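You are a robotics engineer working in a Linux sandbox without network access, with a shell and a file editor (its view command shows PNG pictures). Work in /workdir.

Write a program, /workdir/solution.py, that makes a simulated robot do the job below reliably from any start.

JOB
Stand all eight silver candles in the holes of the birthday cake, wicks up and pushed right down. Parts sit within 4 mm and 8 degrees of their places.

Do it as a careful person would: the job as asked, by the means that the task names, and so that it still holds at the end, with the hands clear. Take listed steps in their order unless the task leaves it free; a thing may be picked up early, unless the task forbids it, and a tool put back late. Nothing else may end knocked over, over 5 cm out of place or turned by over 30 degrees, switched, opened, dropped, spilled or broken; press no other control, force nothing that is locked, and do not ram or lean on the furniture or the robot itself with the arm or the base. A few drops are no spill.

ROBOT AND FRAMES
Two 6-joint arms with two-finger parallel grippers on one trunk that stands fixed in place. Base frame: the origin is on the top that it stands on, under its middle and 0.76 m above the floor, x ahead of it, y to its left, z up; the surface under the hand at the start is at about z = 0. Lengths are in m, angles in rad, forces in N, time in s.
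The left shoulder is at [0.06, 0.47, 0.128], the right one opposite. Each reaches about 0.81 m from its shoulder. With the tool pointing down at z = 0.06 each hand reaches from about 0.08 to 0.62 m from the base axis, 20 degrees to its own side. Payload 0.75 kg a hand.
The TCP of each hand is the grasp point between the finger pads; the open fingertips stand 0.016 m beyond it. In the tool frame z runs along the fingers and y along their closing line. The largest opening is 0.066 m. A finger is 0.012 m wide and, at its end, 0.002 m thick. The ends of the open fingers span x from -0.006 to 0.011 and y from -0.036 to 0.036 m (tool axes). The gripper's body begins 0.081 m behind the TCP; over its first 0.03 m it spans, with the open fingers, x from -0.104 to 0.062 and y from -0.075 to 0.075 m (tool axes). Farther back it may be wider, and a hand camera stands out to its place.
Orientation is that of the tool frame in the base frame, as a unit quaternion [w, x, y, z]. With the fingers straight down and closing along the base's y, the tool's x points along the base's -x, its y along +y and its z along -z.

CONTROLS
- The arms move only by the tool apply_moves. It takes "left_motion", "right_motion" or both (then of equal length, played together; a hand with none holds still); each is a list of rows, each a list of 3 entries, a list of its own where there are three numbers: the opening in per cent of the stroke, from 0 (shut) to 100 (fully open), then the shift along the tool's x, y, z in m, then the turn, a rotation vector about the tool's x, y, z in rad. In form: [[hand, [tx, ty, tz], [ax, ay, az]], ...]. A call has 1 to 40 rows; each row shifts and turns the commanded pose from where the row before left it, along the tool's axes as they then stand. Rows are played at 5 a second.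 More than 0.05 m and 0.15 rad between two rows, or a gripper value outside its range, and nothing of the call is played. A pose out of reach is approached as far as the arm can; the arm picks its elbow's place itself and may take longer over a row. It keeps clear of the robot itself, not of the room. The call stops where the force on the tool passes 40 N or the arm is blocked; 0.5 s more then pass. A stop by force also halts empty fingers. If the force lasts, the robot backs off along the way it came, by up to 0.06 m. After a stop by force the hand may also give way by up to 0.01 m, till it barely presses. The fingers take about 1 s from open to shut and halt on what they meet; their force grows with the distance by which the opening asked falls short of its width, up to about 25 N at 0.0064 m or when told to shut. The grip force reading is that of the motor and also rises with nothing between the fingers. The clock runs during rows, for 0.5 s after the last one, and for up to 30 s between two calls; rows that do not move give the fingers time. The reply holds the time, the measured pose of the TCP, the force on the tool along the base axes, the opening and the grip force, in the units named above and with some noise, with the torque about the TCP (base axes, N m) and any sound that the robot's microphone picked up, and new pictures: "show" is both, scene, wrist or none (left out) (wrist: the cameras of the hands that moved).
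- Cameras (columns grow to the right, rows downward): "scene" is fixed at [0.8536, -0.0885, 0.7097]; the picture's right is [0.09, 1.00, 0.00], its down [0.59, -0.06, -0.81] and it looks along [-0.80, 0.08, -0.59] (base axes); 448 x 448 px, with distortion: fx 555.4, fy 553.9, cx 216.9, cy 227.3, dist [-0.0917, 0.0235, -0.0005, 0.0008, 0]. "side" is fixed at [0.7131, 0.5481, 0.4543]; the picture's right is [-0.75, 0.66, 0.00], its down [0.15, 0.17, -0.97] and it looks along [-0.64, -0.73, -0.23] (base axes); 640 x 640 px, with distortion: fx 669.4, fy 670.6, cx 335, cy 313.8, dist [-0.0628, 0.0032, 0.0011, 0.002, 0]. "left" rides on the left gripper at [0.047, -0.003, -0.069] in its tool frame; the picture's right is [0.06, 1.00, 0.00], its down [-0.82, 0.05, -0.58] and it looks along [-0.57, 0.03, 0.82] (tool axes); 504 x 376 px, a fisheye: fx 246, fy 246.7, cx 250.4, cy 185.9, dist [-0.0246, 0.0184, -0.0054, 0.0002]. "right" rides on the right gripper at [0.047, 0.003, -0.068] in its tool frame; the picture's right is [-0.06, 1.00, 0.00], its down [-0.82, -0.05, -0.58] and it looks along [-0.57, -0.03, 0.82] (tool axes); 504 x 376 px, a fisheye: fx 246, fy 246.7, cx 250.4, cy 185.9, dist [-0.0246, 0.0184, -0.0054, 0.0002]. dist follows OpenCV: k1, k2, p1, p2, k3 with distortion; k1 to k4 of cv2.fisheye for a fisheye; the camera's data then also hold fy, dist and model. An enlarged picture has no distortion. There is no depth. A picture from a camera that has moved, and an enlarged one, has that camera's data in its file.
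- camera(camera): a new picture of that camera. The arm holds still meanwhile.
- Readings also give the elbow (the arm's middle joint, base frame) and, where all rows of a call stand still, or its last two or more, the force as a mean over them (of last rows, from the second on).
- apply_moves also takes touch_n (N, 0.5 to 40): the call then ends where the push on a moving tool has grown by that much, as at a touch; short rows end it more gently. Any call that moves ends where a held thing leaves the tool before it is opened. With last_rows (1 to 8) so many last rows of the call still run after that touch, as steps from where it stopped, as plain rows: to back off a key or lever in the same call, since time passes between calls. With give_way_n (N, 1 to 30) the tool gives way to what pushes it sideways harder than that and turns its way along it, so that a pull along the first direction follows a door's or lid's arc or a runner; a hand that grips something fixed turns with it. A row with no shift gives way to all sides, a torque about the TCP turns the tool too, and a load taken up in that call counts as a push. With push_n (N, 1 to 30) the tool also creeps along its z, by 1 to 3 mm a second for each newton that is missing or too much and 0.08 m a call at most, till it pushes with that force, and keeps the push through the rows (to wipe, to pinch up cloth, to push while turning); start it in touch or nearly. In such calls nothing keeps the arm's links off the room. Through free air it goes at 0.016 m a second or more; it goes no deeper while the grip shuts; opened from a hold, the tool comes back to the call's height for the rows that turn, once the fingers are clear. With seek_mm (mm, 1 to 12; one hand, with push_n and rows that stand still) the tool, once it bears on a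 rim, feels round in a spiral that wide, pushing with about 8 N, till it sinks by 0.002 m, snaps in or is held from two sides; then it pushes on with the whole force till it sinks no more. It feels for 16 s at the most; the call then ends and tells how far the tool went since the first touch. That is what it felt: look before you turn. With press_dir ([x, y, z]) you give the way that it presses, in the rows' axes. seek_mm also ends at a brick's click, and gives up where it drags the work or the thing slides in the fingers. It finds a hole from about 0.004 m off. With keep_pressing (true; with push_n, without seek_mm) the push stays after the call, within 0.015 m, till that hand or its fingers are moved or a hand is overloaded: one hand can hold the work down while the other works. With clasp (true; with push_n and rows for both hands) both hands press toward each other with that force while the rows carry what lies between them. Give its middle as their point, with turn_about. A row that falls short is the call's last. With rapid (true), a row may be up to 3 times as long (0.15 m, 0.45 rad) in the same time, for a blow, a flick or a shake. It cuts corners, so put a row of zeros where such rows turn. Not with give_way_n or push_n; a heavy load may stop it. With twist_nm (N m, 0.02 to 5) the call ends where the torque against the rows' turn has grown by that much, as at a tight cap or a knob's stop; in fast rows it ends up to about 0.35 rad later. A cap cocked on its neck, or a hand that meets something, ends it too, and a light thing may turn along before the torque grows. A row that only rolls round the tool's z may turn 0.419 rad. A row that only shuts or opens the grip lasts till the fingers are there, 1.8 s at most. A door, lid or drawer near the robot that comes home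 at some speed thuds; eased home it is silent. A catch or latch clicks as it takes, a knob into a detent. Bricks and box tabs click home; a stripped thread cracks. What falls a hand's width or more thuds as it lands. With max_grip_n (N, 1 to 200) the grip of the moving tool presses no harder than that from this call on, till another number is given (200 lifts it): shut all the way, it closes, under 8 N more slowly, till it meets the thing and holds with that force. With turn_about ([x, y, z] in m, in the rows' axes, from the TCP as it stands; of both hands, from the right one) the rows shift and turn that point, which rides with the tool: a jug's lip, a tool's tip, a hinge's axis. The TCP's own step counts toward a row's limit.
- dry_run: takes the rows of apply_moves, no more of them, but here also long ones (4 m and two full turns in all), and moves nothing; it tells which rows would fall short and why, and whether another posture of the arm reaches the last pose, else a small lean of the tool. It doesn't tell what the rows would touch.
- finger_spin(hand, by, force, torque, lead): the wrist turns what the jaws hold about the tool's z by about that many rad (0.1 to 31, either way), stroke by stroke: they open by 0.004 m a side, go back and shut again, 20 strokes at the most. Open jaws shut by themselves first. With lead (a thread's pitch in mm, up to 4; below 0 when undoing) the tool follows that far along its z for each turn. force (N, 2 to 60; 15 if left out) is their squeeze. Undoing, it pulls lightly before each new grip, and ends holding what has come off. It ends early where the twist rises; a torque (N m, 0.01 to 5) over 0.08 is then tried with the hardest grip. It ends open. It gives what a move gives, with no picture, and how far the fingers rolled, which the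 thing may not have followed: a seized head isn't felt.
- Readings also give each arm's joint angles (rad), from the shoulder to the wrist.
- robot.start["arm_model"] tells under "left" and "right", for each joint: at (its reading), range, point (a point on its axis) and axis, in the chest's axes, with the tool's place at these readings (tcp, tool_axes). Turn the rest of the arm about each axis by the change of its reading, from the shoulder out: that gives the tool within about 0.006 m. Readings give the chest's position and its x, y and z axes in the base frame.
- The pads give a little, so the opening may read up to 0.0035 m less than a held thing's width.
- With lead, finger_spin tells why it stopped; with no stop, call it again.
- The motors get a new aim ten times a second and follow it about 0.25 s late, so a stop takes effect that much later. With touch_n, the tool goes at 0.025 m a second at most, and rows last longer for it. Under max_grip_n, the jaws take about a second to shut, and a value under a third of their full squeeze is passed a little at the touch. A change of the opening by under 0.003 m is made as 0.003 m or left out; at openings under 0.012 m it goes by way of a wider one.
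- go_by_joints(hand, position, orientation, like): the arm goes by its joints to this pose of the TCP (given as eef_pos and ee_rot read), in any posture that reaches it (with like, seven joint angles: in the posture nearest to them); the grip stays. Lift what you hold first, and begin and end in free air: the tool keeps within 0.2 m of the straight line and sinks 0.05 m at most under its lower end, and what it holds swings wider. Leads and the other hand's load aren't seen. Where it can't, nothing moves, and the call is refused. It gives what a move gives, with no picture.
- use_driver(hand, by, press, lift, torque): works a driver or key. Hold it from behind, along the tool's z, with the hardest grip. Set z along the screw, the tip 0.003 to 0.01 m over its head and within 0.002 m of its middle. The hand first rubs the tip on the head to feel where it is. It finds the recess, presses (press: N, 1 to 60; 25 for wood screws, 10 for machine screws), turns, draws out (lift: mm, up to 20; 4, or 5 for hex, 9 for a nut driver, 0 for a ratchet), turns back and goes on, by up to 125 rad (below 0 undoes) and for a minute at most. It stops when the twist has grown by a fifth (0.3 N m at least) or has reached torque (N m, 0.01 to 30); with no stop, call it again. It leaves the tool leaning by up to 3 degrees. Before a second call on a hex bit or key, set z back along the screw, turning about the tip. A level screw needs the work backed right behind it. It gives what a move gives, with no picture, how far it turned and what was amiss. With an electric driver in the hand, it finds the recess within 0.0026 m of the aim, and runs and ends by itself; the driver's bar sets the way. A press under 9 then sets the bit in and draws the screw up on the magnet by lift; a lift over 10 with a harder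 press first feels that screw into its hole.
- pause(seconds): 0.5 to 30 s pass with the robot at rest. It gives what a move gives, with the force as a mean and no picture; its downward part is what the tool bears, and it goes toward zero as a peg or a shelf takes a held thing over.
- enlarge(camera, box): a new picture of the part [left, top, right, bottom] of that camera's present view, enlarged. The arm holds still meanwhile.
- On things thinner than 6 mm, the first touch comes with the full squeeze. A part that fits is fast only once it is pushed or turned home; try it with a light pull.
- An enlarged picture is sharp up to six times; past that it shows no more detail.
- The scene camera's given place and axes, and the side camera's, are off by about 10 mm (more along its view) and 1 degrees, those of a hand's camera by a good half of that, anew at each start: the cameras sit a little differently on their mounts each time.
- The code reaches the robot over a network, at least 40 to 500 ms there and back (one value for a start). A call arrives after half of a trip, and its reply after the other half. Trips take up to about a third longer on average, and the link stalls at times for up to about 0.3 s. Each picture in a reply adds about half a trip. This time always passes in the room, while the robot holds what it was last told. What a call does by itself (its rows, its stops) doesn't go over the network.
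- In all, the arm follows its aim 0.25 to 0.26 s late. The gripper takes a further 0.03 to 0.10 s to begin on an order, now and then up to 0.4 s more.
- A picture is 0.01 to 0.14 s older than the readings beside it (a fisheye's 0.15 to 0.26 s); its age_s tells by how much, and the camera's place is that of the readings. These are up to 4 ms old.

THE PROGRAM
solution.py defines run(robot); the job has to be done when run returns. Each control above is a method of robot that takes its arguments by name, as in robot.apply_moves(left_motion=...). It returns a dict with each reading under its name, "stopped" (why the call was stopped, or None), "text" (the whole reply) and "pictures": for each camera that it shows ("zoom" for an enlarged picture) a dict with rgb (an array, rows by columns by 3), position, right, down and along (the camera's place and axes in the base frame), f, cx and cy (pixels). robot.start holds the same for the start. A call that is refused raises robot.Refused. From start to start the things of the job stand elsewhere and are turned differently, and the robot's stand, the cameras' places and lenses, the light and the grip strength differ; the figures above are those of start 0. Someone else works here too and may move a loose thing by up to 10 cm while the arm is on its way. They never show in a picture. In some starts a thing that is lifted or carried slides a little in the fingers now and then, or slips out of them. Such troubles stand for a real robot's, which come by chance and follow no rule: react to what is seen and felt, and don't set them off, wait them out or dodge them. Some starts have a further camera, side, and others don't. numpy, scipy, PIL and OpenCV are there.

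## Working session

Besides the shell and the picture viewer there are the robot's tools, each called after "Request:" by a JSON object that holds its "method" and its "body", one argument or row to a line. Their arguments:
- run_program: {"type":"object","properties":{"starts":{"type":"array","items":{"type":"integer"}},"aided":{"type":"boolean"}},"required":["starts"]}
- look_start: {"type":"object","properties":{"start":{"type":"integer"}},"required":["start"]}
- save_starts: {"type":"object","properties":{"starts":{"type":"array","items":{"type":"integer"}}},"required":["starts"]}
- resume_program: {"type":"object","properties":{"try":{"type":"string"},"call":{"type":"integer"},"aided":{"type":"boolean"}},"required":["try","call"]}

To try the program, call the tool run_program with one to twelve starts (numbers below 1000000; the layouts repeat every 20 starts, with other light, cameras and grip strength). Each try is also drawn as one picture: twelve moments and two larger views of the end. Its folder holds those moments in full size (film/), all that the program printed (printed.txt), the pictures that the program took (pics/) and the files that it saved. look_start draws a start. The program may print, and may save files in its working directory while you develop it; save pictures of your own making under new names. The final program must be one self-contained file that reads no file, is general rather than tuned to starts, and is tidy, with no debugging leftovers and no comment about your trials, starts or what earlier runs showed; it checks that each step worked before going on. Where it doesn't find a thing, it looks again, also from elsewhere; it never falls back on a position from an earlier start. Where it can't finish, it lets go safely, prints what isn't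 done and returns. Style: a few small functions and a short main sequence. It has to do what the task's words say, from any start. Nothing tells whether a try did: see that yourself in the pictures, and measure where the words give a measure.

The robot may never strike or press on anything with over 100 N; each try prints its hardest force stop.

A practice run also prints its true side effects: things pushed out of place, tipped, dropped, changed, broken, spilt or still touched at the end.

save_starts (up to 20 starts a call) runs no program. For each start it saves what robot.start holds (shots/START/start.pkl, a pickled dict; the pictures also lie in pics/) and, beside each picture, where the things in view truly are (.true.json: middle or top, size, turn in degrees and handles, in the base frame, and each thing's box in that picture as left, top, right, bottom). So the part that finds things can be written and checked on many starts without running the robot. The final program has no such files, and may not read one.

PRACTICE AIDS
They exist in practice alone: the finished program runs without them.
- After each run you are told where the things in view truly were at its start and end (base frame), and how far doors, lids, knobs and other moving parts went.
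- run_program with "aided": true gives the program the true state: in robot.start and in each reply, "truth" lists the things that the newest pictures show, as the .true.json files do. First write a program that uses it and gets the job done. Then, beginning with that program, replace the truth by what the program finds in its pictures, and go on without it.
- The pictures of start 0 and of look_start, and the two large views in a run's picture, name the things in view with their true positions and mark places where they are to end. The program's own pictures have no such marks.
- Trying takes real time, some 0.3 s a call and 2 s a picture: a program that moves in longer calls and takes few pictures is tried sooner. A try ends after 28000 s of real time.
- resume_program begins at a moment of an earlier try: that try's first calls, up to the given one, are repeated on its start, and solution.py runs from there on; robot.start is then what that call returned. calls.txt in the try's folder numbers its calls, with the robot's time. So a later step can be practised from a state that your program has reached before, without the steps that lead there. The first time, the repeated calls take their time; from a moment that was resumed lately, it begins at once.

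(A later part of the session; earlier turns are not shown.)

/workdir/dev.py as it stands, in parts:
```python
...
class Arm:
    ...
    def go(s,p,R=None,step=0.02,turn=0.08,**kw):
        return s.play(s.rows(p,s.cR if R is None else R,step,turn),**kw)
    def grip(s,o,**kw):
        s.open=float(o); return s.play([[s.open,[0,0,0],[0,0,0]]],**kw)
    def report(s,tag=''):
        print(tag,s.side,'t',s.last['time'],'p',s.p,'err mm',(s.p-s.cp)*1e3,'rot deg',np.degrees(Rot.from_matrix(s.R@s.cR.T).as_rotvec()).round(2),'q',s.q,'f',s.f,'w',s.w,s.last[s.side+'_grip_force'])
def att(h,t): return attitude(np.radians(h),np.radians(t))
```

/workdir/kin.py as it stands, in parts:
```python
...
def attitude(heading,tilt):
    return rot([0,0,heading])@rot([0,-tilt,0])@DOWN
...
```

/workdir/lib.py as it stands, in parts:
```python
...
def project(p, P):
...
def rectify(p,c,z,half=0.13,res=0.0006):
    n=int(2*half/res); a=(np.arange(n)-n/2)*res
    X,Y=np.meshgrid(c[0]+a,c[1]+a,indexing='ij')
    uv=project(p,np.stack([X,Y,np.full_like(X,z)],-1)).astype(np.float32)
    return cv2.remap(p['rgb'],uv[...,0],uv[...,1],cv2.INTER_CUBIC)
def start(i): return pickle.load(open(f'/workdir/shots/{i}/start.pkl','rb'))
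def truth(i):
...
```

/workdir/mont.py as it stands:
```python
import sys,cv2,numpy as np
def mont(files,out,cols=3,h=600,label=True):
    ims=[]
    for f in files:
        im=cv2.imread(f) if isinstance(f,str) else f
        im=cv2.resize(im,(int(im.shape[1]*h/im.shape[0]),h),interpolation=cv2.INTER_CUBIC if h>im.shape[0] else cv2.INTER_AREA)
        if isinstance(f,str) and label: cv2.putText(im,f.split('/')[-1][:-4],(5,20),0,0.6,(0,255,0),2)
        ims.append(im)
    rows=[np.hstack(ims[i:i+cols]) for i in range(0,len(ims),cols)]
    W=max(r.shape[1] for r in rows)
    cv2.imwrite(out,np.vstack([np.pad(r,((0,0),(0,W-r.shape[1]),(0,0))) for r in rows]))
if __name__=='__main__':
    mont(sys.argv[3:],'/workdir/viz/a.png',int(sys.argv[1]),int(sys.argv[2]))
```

View /workdir/viz/a.png

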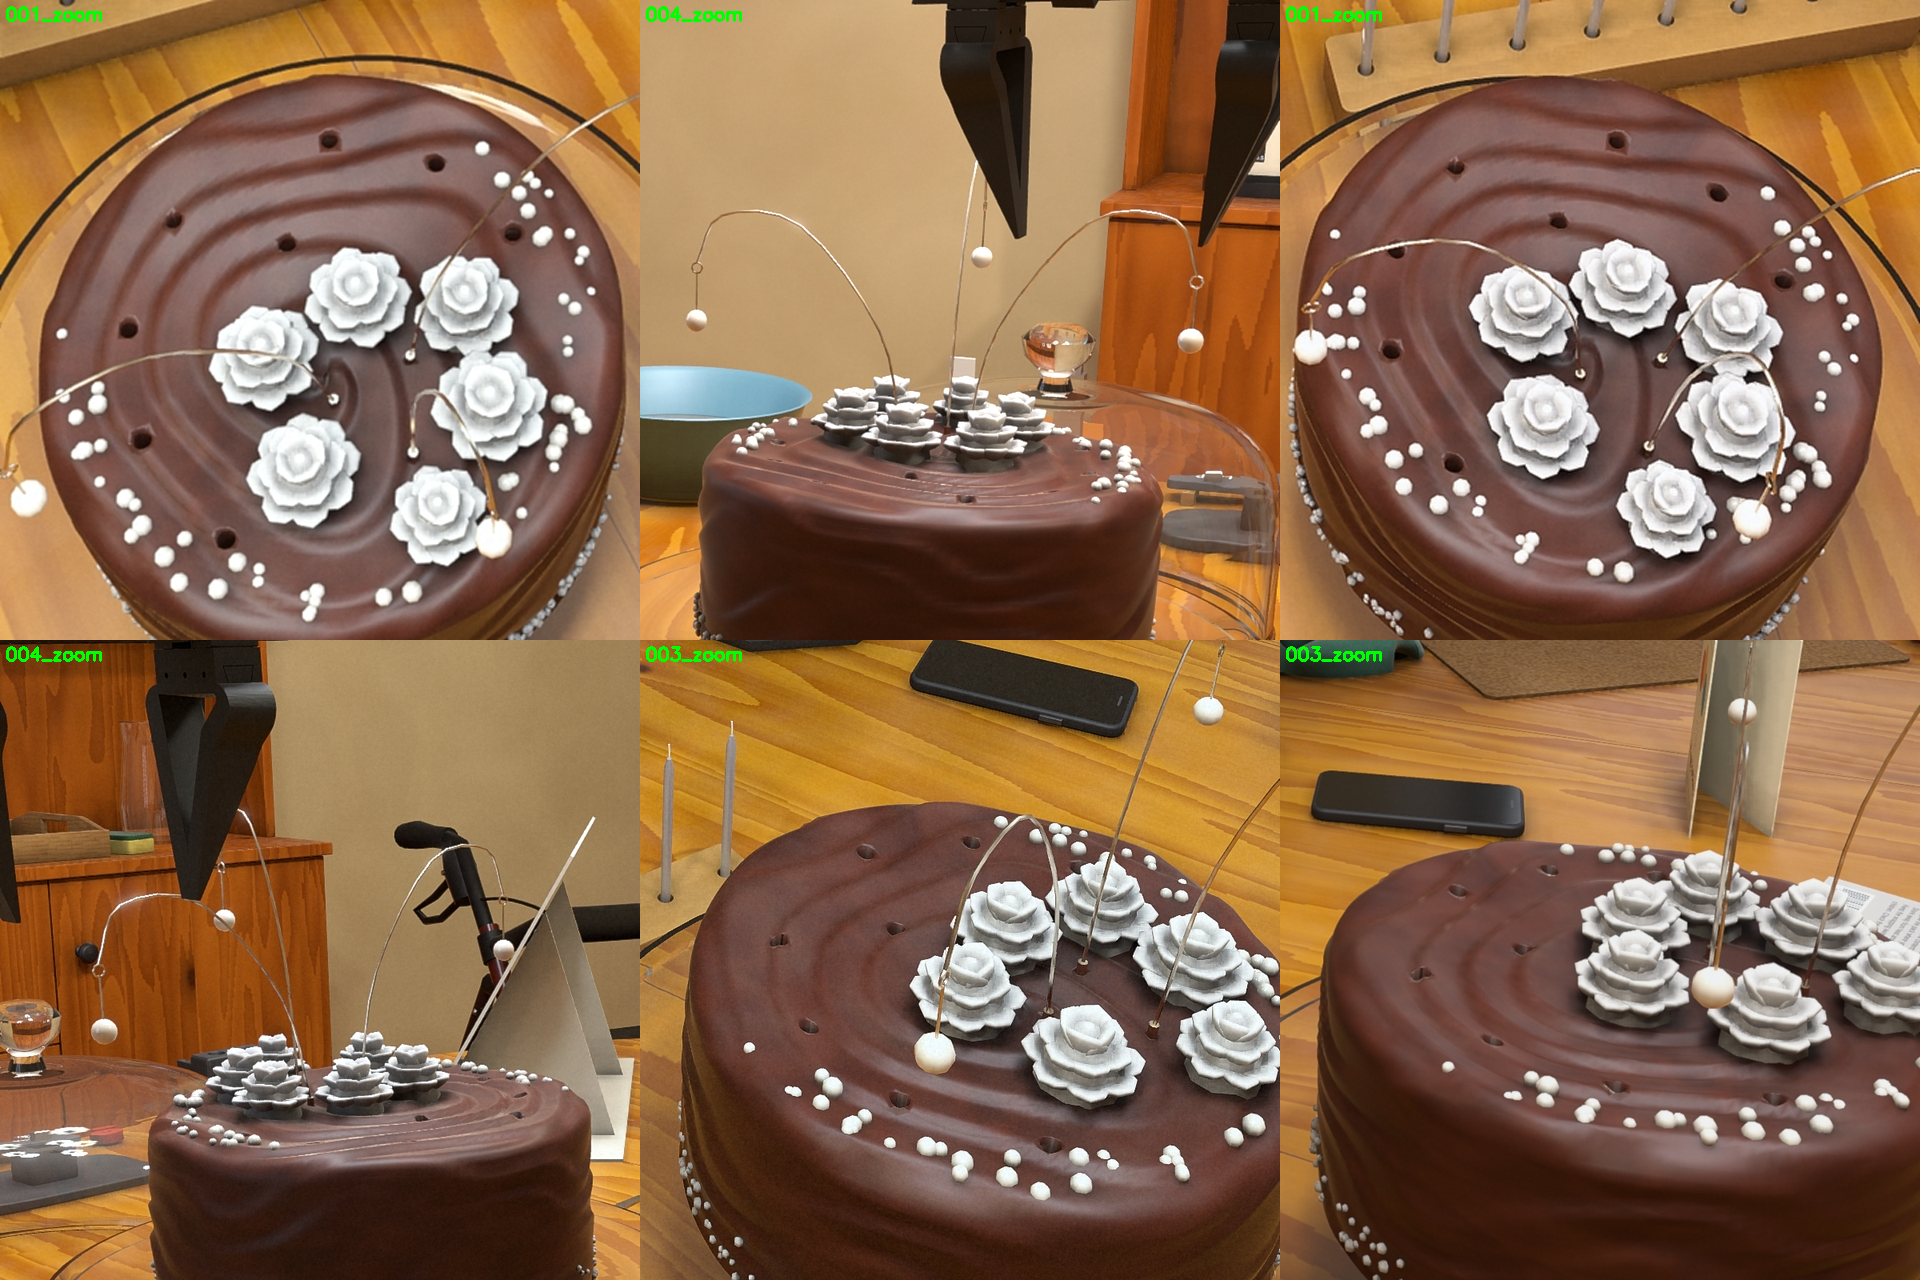

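```bash
cd /workdir; cat > ba0.py <<'EOF'
from lib import *; from kin import *
import glob
from scipy import ndimage as ndi
def blobs(rgb,rmin,rmax,thr=0.25):
    g=np.sqrt(rgb.min(2).astype(np.float32)/255)
    sig=np.geomspace(rmin,rmax,6)/np.sqrt(2)
    S=np.array([-s*s*ndi.gaussian_laplace(g,s) for s in sig])
    M=S.max(0); K=S.argmax(0)
    pk=(M==ndi.maximum_filter(M,5))&(M>thr*0.5); pk[:3]=pk[-3:]=False; pk[:,:3]=pk[:,-3:]=False
    out=[]
    for y,x in zip(*np.nonzero(pk)):
        m=S[K[y,x]]
        H=np.array([[m[y,x+1]+m[y,x-1]-2*m[y,x],(m[y+1,x+1]+m[y-1,x-1]-m[y+1,x-1]-m[y-1,x+1])/4],[0,m[y+1,x]+m[y-1,x]-2*m[y,x]]]); H[1,0]=H[0,1]
        e=np.linalg.eigvalsh(H)
        if e[1]>0.3*e[0]: continue
        d=-np.linalg.solve(H,[(m[y,x+1]-m[y,x-1])/2,(m[y+1,x]-m[y-1,x])/2])
        if np.abs(d).max()<1.5: out.append([x+d[0],y+d[1],sig[K[y,x]]*np.sqrt(2),M[y,x]])
    return np.array(out)
def rays(p,uv):
    uv=np.asarray(uv,float)
    x=(uv[...,0]-p['cx'])/p['f']; y=(uv[...,1]-p['cy'])/p.get('fy',p['f'])
    if p.get('model')=='fisheye':
        k=p['dist']; td=np.hypot(x,y); th=td.copy()
        for _ in range(10):
            t2=th*th; th=td/(1+t2*(k[0]+t2*(k[1]+t2*(k[2]+t2*k[3]))))
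        s=np.sin(th)/np.maximum(td,1e-9); d=np.stack([x*s,y*s,np.cos(th)],-1)
    else: d=np.stack([x,y,np.ones_like(x)],-1)
    d=d@np.array([p['right'],p['down'],p['along']])
    return d/np.linalg.norm(d,axis=-1,keepdims=True)
def onplane(p,uv,z):
    d=rays(p,uv); return p['position']+d*((z-p['position'][2])/d[...,2])[...,None]
if __name__=='__main__':
    V=[]
    for f in sorted(glob.glob('runs/004_*/log.pkl')):
        L=pickle.load(open(f,'rb'))
        for i,z in enumerate(L):
            z['tag']=f.split('/')[1][9:]+z['name']+str(i%2)
            d=np.linalg.norm(z['position']-[0,0,0.2]); s=z['f']/d
            z['blobs']=blobs(z['rgb'],0.0012*s,0.0036*s); V.append(z)
    pickle.dump(V,open('views.pkl','wb'))
    from mont import mont
    ims=[]
    for z in V:
        if z['tag'] in ('9scene0','12scene0','14side0'):
            im=cv2.resize(z['rgb'][:,:,::-1],(900,900),interpolation=cv2.INTER_CUBIC); k=900/z['rgb'].shape[0]
            for i,b in enumerate(z['blobs']):
                cv2.circle(im,(int((b[0]+.5)*k),int((b[1]+.5)*k)),int(b[2]*k),(0,255,0),1)
            ims.append(im)
    mont(ims,'viz/a.png',3,660)
EOF
python3 ba0.py
```

```text
(no output)
```

View /workdir/viz/a.png

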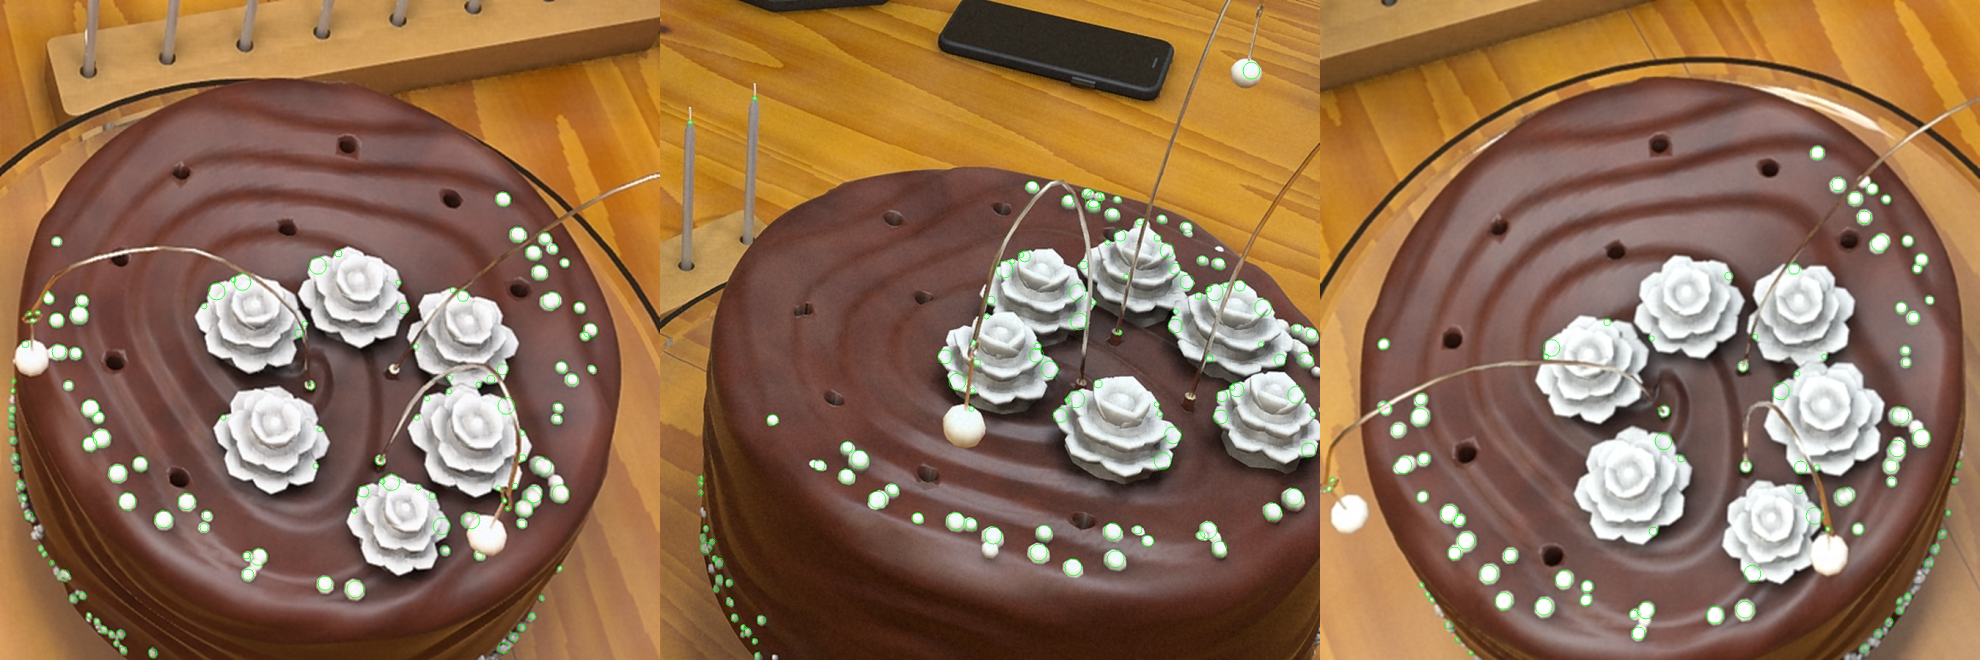

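```bash
cd /workdir; cat > ba1.py <<'EOF'
from ba0 import *
from scipy.optimize import least_squares
from scipy.spatial import cKDTree
from scipy.sparse import lil_matrix
np.set_printoptions(precision=4,suppress=True,linewidth=200)
V=pickle.load(open('views.pkl','rb'))
def moved(p,x):
    q=dict(p); R=rot(x[:3]); q['position']=p['position']+x[3:]
    for k in('right','down','along'): q[k]=R@p[k]
    return q
z=[v for v in V if v['tag']=='9scene0'][0]
P=onplane(z,z['blobs'][:,:2],0.192); rad=z['blobs'][:,2]*np.linalg.norm(P-z['position'],axis=1)/z['f']
uv=z['blobs'][:,:2]*660/448
print(P.mean(0))
c=onplane(z,np.array([1650-1320,350.])*448/660,0.19); print(c)
r=np.hypot(*(P-c)[:,:2].T)
ok=(r>0.074)&(r<0.108)&(z['blobs'][:,3]>0.17)
P=P[ok]; rad=rad[ok]; print(len(P))
X=np.zeros((len(V),6))
def match(v,x,P,tol):
    q=moved(v,x); pr=project(q,P); s=v['f']/np.linalg.norm(P-q['position'],axis=1)
    d,j=cKDTree(v['blobs'][:,:2]).query(pr)
    d2,j2=cKDTree(pr).query(v['blobs'][j,:2])
    iso=cKDTree(pr).query(pr,2)[0][:,1]>rad*s*1.7
    m=(d<tol*s)&(j2==np.arange(len(P)))&iso
    return np.nonzero(m)[0],j[m]
def fit(v,x,P,tol):
    i,j=match(v,x,P,tol); s=v['f']/np.linalg.norm(v['position']-[0,0,.2])
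    f=lambda x: np.r_[((project(moved(v,x),P[i])-v['blobs'][j,:2])/s/0.0005).ravel(),x[:3]/0.012,x[3:]/0.01]
    return least_squares(f,x,loss='soft_l1').x
for n,v in enumerate(V):
    s=v['f']/np.linalg.norm(v['position']-[0,0,.2]); pr=project(v,P)
    D=(v['blobs'][None,:,:2]-pr[:,None]).reshape(-1,2); D=D[np.linalg.norm(D,axis=1)<0.05*s]
    t=cKDTree(v['blobs'][:,:2])
    sc=[np.exp(-(t.query(pr+d)[0]/s/0.002)**2).sum() for d in D]; d=D[np.argmax(sc)]
    X[n,:3]=(v['right']*d[1]-v['down']*d[0])/v['f']
    for tol in(0.004,0.003,0.002): X[n]=fit(v,X[n],P,tol)
for it,tol in enumerate((0.003,0.002,0.0015,0.001)):
    M=[match(v,x,P,tol) for v,x in zip(V,X)]
    nv=len(V); npt=len(P); P0=P.copy()
    def f(a):
        X=a[:nv*6].reshape(-1,6); Q=a[nv*6:].reshape(-1,3); out=[]
        for v,x,(i,j) in zip(V,X,M):
            s=v['f']/np.linalg.norm(v['position']-[0,0,.2])
            out.append(np.r_[((project(moved(v,x),Q[i])-v['blobs'][j,:2])/s/0.0002).ravel(),x[:3]/0.012/1.5,x[3:]/0.01/1.5])
        return np.r_[np.concatenate(out),((Q-P0)/0.05).ravel()]
    a=np.r_[X.ravel(),P.ravel()]; S=lil_matrix((len(f(a)),len(a))); k=0
    for n,(i,j) in enumerate(M):
        S[k:k+2*len(i)+6,n*6:n*6+6]=1
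        for m,ii in enumerate(i): S[k+2*m:k+2*m+2,nv*6+ii*3:nv*6+ii*3+3]=1
        k+=2*len(i)+6
    for m in range(npt*3): S[k+m,nv*6+m]=1
    from scipy.optimize._numdiff import approx_derivative
    for _ in range(8):
        r=f(a); J=approx_derivative(f,a,sparsity=S,method='2-point',abs_step=1e-7).toarray(); w=1/np.sqrt(1+r*r/2)
        a=a-np.linalg.solve(J.T@(J*w[:,None]),J.T@(w*r))
    X=a[:nv*6].reshape(-1,6); P=a[nv*6:].reshape(-1,3)
    print(tol,np.median(np.abs(f(a)))*0.2,[len(i) for i,j in M])
cnt=np.bincount(np.concatenate([i for i,j in M]),minlength=len(P))
rs=[[] for _ in P]
for v,x,(i,j) in zip(V,X,M):
    for a,b in zip(i,j): rs[a].append(v['blobs'][b,2]*np.linalg.norm(P[a]-v['position'])/v['f'])
rad=np.array([np.mean(r) if r else 0 for r in rs])
print(np.c_[P*1e3,rad*1e3,cnt].round(1))
print('cam err std',X.std(0),X.mean(0))
pickle.dump(([moved(v,x) for v,x in zip(V,X)],P,rad,cnt),open('ba.pkl','wb'))
EOF
time python3 ba1.py
```

```text
[ 0.0483 -0.0054  0.192 ]
[ 0.0031 -0.0058  0.19  ]
48
0.003 0.07261544678955621 [34, 32, 26, 25, 35, 34, 13, 12, 43, 40, 10, 9, 36, 35, 34, 35, 38, 37, 21, 24, 28, 18, 28, 30, 35, 37, 9, 8, 43, 42, 23, 23, 38, 37, 29, 31, 23, 38, 24, 25, 36, 39, 25, 27, 46, 43, 9, 9]
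0.002 0.06902849791730077 [32, 29, 25, 24, 32, 33, 13, 12, 42, 39, 8, 9, 35, 35, 30, 30, 36, 35, 24, 24, 24, 16, 26, 28, 32, 34, 10, 9, 43, 41, 22, 22, 34, 33, 30, 31, 23, 38, 24, 25, 36, 37, 22, 23, 46, 43, 8, 8]
0.0015 0.06540213337862388 [32, 29, 26, 25, 32, 32, 10, 11, 42, 39, 8, 9, 33, 34, 29, 29, 36, 35, 24, 24, 24, 15, 24, 27, 32, 34, 9, 8, 42, 39, 22, 22, 33, 32, 29, 30, 21, 38, 21, 23, 34, 35, 21, 22, 44, 41, 8, 7]
0.001 0.06202233566842801 [29, 26, 26, 25, 31, 31, 11, 12, 42, 39, 8, 9, 32, 32, 29, 29, 36, 35, 24, 24, 24, 15, 22, 25, 30, 32, 8, 7, 42, 40, 22, 22, 32, 31, 27, 29, 20, 37, 20, 21, 34, 35, 21, 22, 44, 41, 8, 7]
[[-35.6  90.4 193.    2.7  32. ]
 [-19.4  90.2 193.3   2.9  31. ]
 [-10.8 101.3 192.9   1.9  33. ]
 [-10.7  93.1 193.2   2.5  30. ]
 [ -4.6 103.7 192.5   1.7  41. ]
 [ -2.1  92.4 193.2   2.8  36. ]
 [ 14.5 101.8 192.7   2.   37. ]
 [ 10.2  91.8 193.4   3.5  19. ]
 [ 26.2  98.9 192.6   1.5  23. ]
 [ 39.2  96.4 192.6   1.6  38. ]
 [ 36.1  85.5 192.8   2.   35. ]
 [ 42.   87.3 193.    2.3  38. ]
 [-51.2 -88.  192.4   1.8  45. ]
 [ 50.9  78.3 192.6   1.7  32. ]
 [ 55.   76.  192.6   2.   36. ]
 [-24.7 -84.  192.8   2.1  34. ]
 [-28.2 -96.4 192.5   2.3  17. ]
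 [-18.5 -86.5 193.3   3.2  10. ]
 [ 70.6  63.6 193.3   3.4  27. ]
 [-18.4 -95.4 192.9   2.5  35. ]
 [ 81.5  66.3 193.1   3.2  29. ]
 [ 80.   56.9 192.3   3.5   6. ]
 [ -4.  -91.2 192.6   2.2  29. ]
 [ -5.7 -98.2 192.8   3.2  22. ]
 [ 84.3  51.7 193.3   2.9  20. ]
 [ 89.   49.  192.4   1.7  35. ]
 [ 73.5  21.  193.3   2.1   9. ]
 [ 84.8  31.9 193.2   3.1  29. ]
 [  7.9 -96.6 192.4   1.8  42. ]
 [ 19.1 -94.1 192.    0.    0. ]
 [ 85.1  20.  194.    3.2   7. ]
 [ 22.3 -88.6 192.6   2.   21. ]
 [ 96.7  30.4 192.6   1.9  36. ]
 [ 29.2 -89.3 190.3   3.3   4. ]
 [ 31.5 -94.3 192.6   2.6  13. ]
 [ 42.1 -78.  192.8   2.5  33. ]
 [ 44.1 -87.  193.1   3.2  34. ]
 [ 92.2  -9.3 198.5   3.4   6. ]
 [ 59.  -65.2 193.2   3.   32. ]
 [ 65.  -59.4 192.6   1.8  35. ]
 [ 54.7 -85.9 192.9   3.   40. ]
 [ 69.  -61.7 192.6   1.8  29. ]
 [ 63.7 -74.9 193.    3.2  33. ]
 [ 99.8 -16.4 193.1   3.2  29. ]
 [ 84.2 -49.2 192.    0.    0. ]
 [ 81.2 -49.5 192.4   1.6  15. ]
 [ 95.9 -25.9 192.8   2.9  28. ]
 [ 87.6 -51.  192.4   2.4   3. ]]
cam err std [0.0121 0.011  0.0108 0.0109 0.0077 0.0082] [-0.0005 -0.0003  0.0012  0.0002 -0.0004  0.0001]
real	0m4.417s
user	0m5.931s
sys	0m0.217s
```

```bash
cd /workdir; cat > ba2.py <<'EOF'
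from ba0 import *
from mont import mont
V,P,rad,cnt=pickle.load(open('ba.pkl','rb'))
H=np.array([(-0.075,-0.034),(-0.074,0.036),(-0.044,-0.067),(-0.043,0),(-0.044,0.068),(-0.003,-0.079),(-0.001,0.08),(0.046,-0.068)])
rows=[]
sel=[v for v in V if v['tag'].endswith('0') and (v['position'][2]-.19)/np.linalg.norm(v['position']-[0,0,.19])>0.45]
print([v['tag'] for v in sel])
for z in (0.189,0.190,0.191,0.192):
    row=[]
    for h in H:
        ims=[rectify(v,h,z,0.012,0.0001).astype(float) for v in sel]
        im=np.clip(np.median(ims,0)*1.8,0,255).astype(np.uint8)[:,:,::-1].copy()
        im[120,::4]=(0,255,0); im[::4,120]=(0,255,0)
        row.append(im)
    rows.append(np.hstack(row))
cv2.imwrite('viz/a.png',np.vstack(rows))
# pick plane
ims=[]
for tag in('9side1','12side1','2side1','3side1'):
  for v in V:
    if v['tag']==tag:
        a=np.arange(-0.16,0.16,0.0003); b=np.arange(0.35,0.18,-0.0003); Y,Z=np.meshgrid(a,b)
        uv=project(v,np.stack([np.full_like(Y,0.026),Y,Z],-1)).astype(np.float32)
        im=cv2.remap(v['rgb'],uv[...,0],uv[...,1],cv2.INTER_CUBIC)[:,:,::-1].copy()
        for y in np.arange(-0.16,0.16,0.02): c=int((y+.16)/.0003); im[::5,c]=(0,255,0); cv2.putText(im,'%d'%round(y*1e3),(c,12),0,.4,(255,0,0))
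        for y in np.arange(0.2,0.35,0.02): c=int((.35-y)/.0003); im[c,::5]=(0,255,0); cv2.putText(im,'%d'%round(y*1e3),(0,c),0,.4,(255,0,0))
        ims.append(im)
cv2.imwrite('viz/b.png',np.vstack(ims[:2]))
EOF
python3 ba2.py
```

```text
['10scene0', '11scene0', '12scene0', '14scene0', '14side0', '16scene0', '17scene0', '17side0', '3scene0', '5scene0', '6scene0', '6side0', '7scene0', '7side0', '8scene0', '9scene0']
```

View /workdir/viz/a.png

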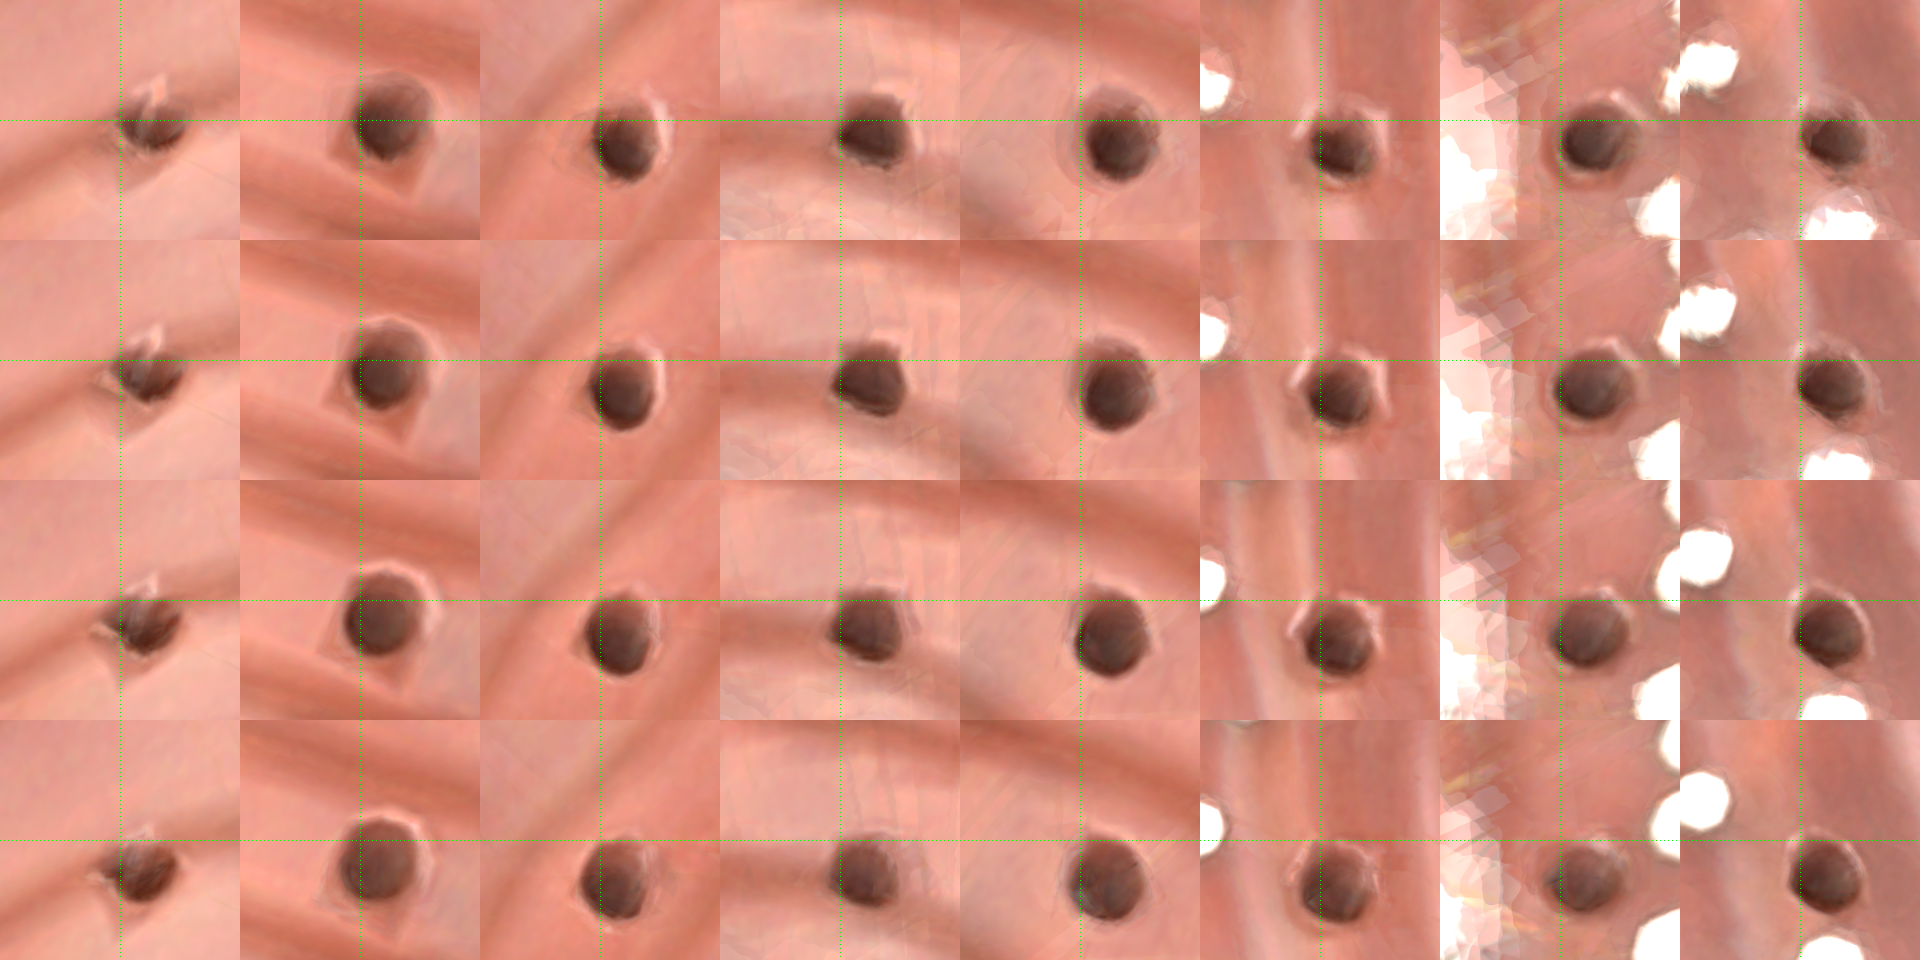

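View /workdir/viz/b.png

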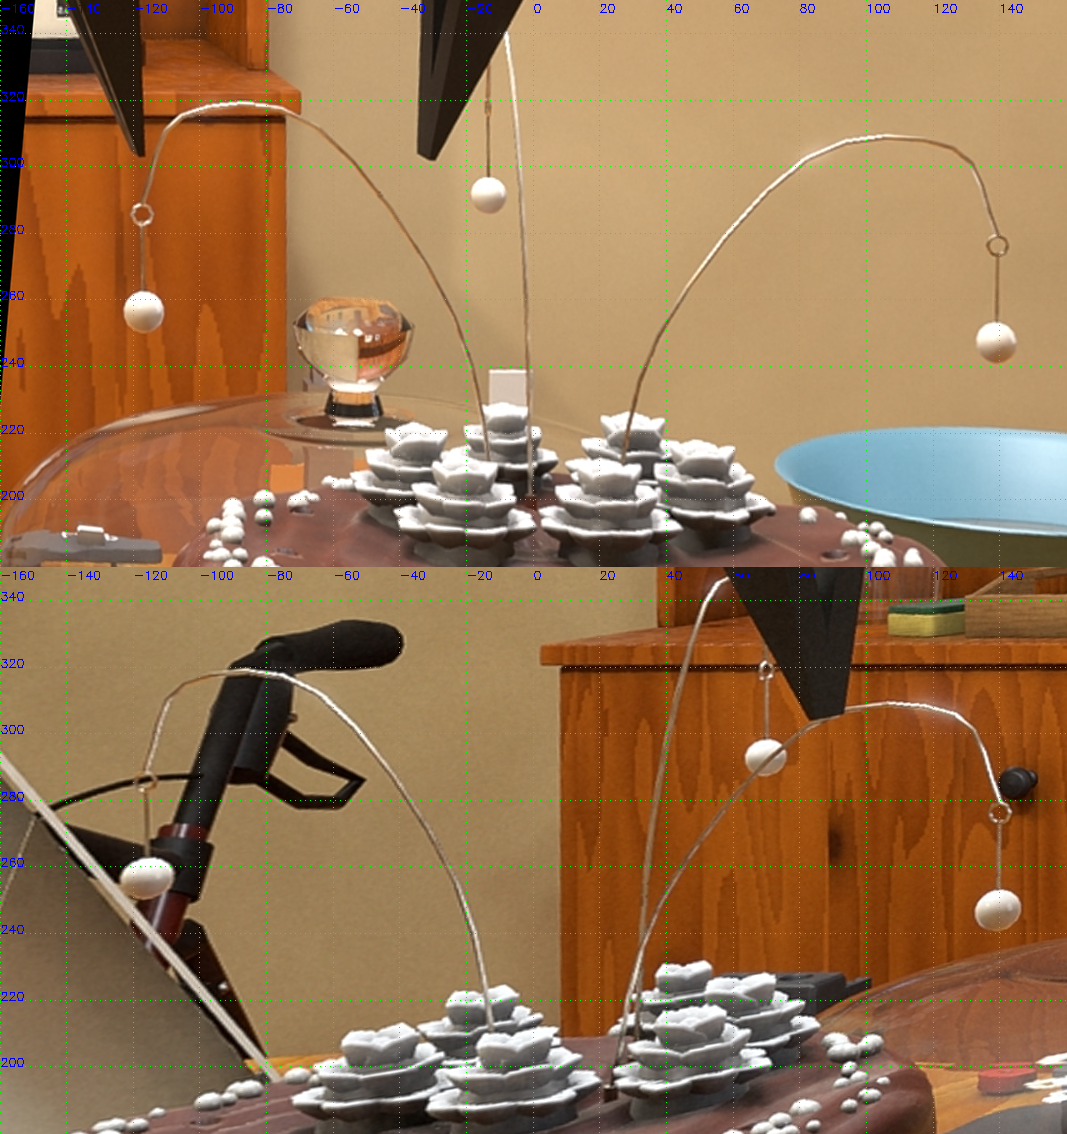

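```bash
cd /workdir
cat > solution.py <<'EOF'
import sys,os
sys.path.insert(0,'/workdir')
from dev import *
from lib import project
def run(robot):
    R=Arm(robot,'right'); L=Arm(robot,'left')
    log=[]
    def zoom(cam,c,half,p=None):
        p=p or robot.start['pictures'][cam]
        uv=project(p,c); h=half*p['f']/np.linalg.norm(c-p['position'])
        H,W=p['rgb'].shape[:2]
        box=[int(max(0,uv[0]-h)),int(max(0,uv[1]-h)),int(min(W,uv[0]+h)),int(min(H,uv[1]+h))]
        r=robot.enlarge(camera=cam,box=box); log.append((r['pictures']['zoom'],R.p.copy(),R.R.copy()))
    def shot(cam):
        p=robot.camera(camera=cam)['pictures'][cam]; log.append((p,R.p.copy(),R.R.copy())); return p
    cam=robot.start['pictures']['side']['position']; print(cam)
    p=np.array([0.25,-0.15,0.30]); d=p-cam; az=np.degrees(np.arctan2(d[1],d[0])); print(az)
    R.go(p,att(az-90,0)); R.grip(12); R.report(); zoom('side',R.p+[0,0,.1],0.16); zoom('side',R.p+[0,0,.04],0.07)
    R.go(p,att(az,0)); R.report(); zoom('side',R.p+[0,0,.1],0.16); zoom('side',R.p+[0,0,.04],0.07)
    R.grip(0); zoom('side',R.p+[0,0,.04],0.07)
    R.grip(100)
    cs=sorted([np.array(t['centre']) for t in robot.start['truth'] if 'birthday candle' in t['name']],key=lambda c:c[1])
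    c=cs[0]; h=np.degrees(np.arctan2(c[1]+.47,c[0]-.06)); u=np.array([np.cos(np.radians(h)),np.sin(np.radians(h)),0])
    R.go([c[0],c[1],0.25],att(h,20)); R.report(); shot('right')
    R.go(np.array([c[0],c[1],0.17])-0.04*u,att(h,45)); R.report(); shot('right')
    R.go(np.array([c[0],c[1],0.085])-0.04*u,att(h,45)); R.report(); p=shot('right'); zoom('right',c-[0,0,.02],0.06,p)
    zoom('side',c,0.1)
    pickle.dump(log,open('log.pkl','wb'))
EOF
```

```text
(no output)
```

Request:
{"method": "run_program", "body": {
  "starts": [1],
  "aided": true
}}

```text
start 1: the program ran to its end; ended at 24 s after 18 calls; force stops 0; side effects: none; picture: runs/005_start1/film.png
truly, at the start (base frame, m): silver birthday candle middle [0.179, 0.108, 0.072], turned -167.0 degrees; silver birthday candle middle [0.189, 0.067, 0.072], turned -167.0 degrees; silver birthday candle middle [0.198, 0.026, 0.072], turned -167.0 degrees; silver birthday candle middle [0.208, -0.014, 0.072], turned -167.0 degrees; silver birthday candle middle [0.218, -0.055, 0.072], turned -167.0 degrees; silver birthday candle middle [0.227, -0.096, 0.072], turned -167.0 degrees; silver birthday candle middle [0.237, -0.137, 0.072], turned -167.0 degrees; silver birthday candle middle [0.246, -0.178, 0.072], turned -167.0 degrees; pearl cake pick middle [0.496, -0.138, 0.242], turned -90.0 degrees; chocolate birthday cake middle [0.47, -0.07, 0.157], turned 0.0 degrees; pearl cake pick middle [0.496, 0.01, 0.237], turned 90.0 degrees; pearl cake pick middle [0.561, -0.066, 0.252], turned 0.0 degrees; greeting card middle [0.501, 0.52, 0.074], turned -85.0 degrees; black mobile phone middle [0.29, 0.44, 0.005], turned -80.0 degrees; phone side button middle [0.324, 0.408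, 0.005], slid to -0.0 (shut 0.0, open 0.001); wooden candle block middle [0.213, -0.035, 0.016], turned -77.0 degrees
truly, at the end (base frame, m): silver birthday candle middle [0.179, 0.108, 0.072], turned -167.0 degrees; silver birthday candle middle [0.189, 0.067, 0.072], turned -167.0 degrees; silver birthday candle middle [0.198, 0.026, 0.072], turned -167.0 degrees; silver birthday candle middle [0.208, -0.014, 0.072], turned -167.0 degrees; silver birthday candle middle [0.218, -0.055, 0.072], turned -167.0 degrees; silver birthday candle middle [0.227, -0.096, 0.072], turned -167.0 degrees; silver birthday candle middle [0.237, -0.137, 0.072], turned -167.0 degrees; silver birthday candle middle [0.246, -0.178, 0.072], turned -167.0 degrees; lighter safety slide middle [0.285, -0.28, 0.011], slid to -0.0 (shut 0.0, open 0.008); red candle lighter middle [0.305, -0.304, 0.011], turned 20.0 degrees; wooden candle block middle [0.213, -0.035, 0.016], turned -77.0 degrees; brass candle snuffer middle [0.348, -0.367, 0.018], turned -2.0 degrees; camera battery flap middle [0.2, -0.437, 0.029], turned to 0.0 degrees (shut 0.0, open 110.0); black compact camera middle [0.25, -0.45, 0.03], turned -15.0 degrees; glass cake stand middle [0.47, -0.07, 0.053], turned 180.0 degrees; chocolate birthday cake middle [0.47, -0.07, 0.157], turned 0.0 degrees
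truly, parts that move: phone side button slides from 0 (shut) to 1 (open) mm: -0 at the start, -0 to -0 on the way, -0 at the end; lighter trigger slides from 0 (shut) to 7 (open) mm: -0 at the start, -0 to -0 on the way, -0 at the end; camera shutter button slides from 0 (shut) to 2 (open) mm: -0 at the start, -0 to -0 on the way, -0 at the end; lighter safety slide slides from 0 (shut) to 8 (open) mm: -0 at the start, -0 to -0 on the way, -0 at the end; camera battery flap turns from 0 (shut) to 110 (open) degrees: 0 at the start, 0 to 0 on the way, 0 at the end
[ 0.5472 -0.6048  0.437 ]
123.16357426313355
 right t 4.2 p [ 0.2502 -0.148   0.2966] err mm [ 0.2  2.  -3.4] rot deg [-0.49  0.45  0.08] q [1.035 0.089 0.    1.23  0.003 1.836 0.454] f [3.4 5.3 2.2] w 0.0074 0.2
 right t 9.8 p [ 0.25   -0.1484  0.2968] err mm [ 0.   1.6 -3.2] rot deg [-0.5   0.53 -0.14] q [ 1.035  0.087  0.     1.232  0.003  1.834 -1.112] f [2.7 5.7 3.1] w 0.0074 0.1
 right t 17.9 p [ 0.2468 -0.1771  0.2487] err mm [ 0.8  0.9 -1.3] rot deg [-0.12  0.36 -0.06] q [ 1.    -0.26   0.     1.819  0.005  1.241 -0.003] f [4.3 4.3 3.4] w 0.0659 0.0
 right t 20.4 p [ 0.224  -0.212   0.1707] err mm [-0.51   -0.2631  0.7   ] rot deg [-0.01  0.17  0.12] q [ 1.002 -0.595  0.     2.498  0.009  0.456 -0.01 ] f [2.5 5.3 1.7] w 0.0659 0.1
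 right t 22.6 p [ 0.2247 -0.2116  0.0895] err mm [0.19   0.1369 4.5   ] rot deg [ 0.46 -0.56  0.26] q [ 1.004 -0.396  0.     2.691  0.024  0.051 -0.033] f [0.6 0.6 4. ] w 0.0659 0.1
```

```bash
cd /workdir; cat > /tmp/a.py <<'EOF'
import sys; sys.path.insert(0,'/workdir')
from lib import *; from mont import mont
L=pickle.load(open('runs/005_start1/log.pkl','rb'))
ims=[]
for k,ax,half,top in((0,0,0.13,0.26),(2,1,0.13,0.26),(1,0,0.05,0.1),(3,1,0.05,0.1)):
    v,p,R=L[k]; res=top/700
    a=np.arange(-half,half,res); b=np.arange(-top+0.03,0.03,res); A,B=np.meshgrid(a,b)
    uv=project(v,p+A[...,None]*R[:,ax]+B[...,None]*R[:,2]).astype(np.float32)
    im=cv2.remap(v['rgb'],uv[...,0],uv[...,1],cv2.INTER_CUBIC)[:,:,::-1].copy()
    im=(255*(im/255.)**0.6).astype(np.uint8)
    st=0.02 if half>.1 else 0.01
    for y in np.arange(-round(half/st-.4)*st,half-.001,st): c=int((y+half)/res); im[::5,c]=(0,255,0); cv2.putText(im,'%d'%round(y*1e3),(c,12),0,.4,(255,0,0))
    for y in np.arange(0.02,-top+.031,-st): c=int((y+top-.03)/res); im[c,::5]=(0,255,0); cv2.putText(im,'%d'%round(y*1e3),(0,c),0,.4,(255,0,0))
    ims.append(im)
mont(ims,'viz/a.png',2,700)
mont([l[0]['rgb'][:,:,::-1] for l in L[5:]],'viz/b.png',3,500)
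EOF
python3 /tmp/a.py
```

```text
(no output)
```

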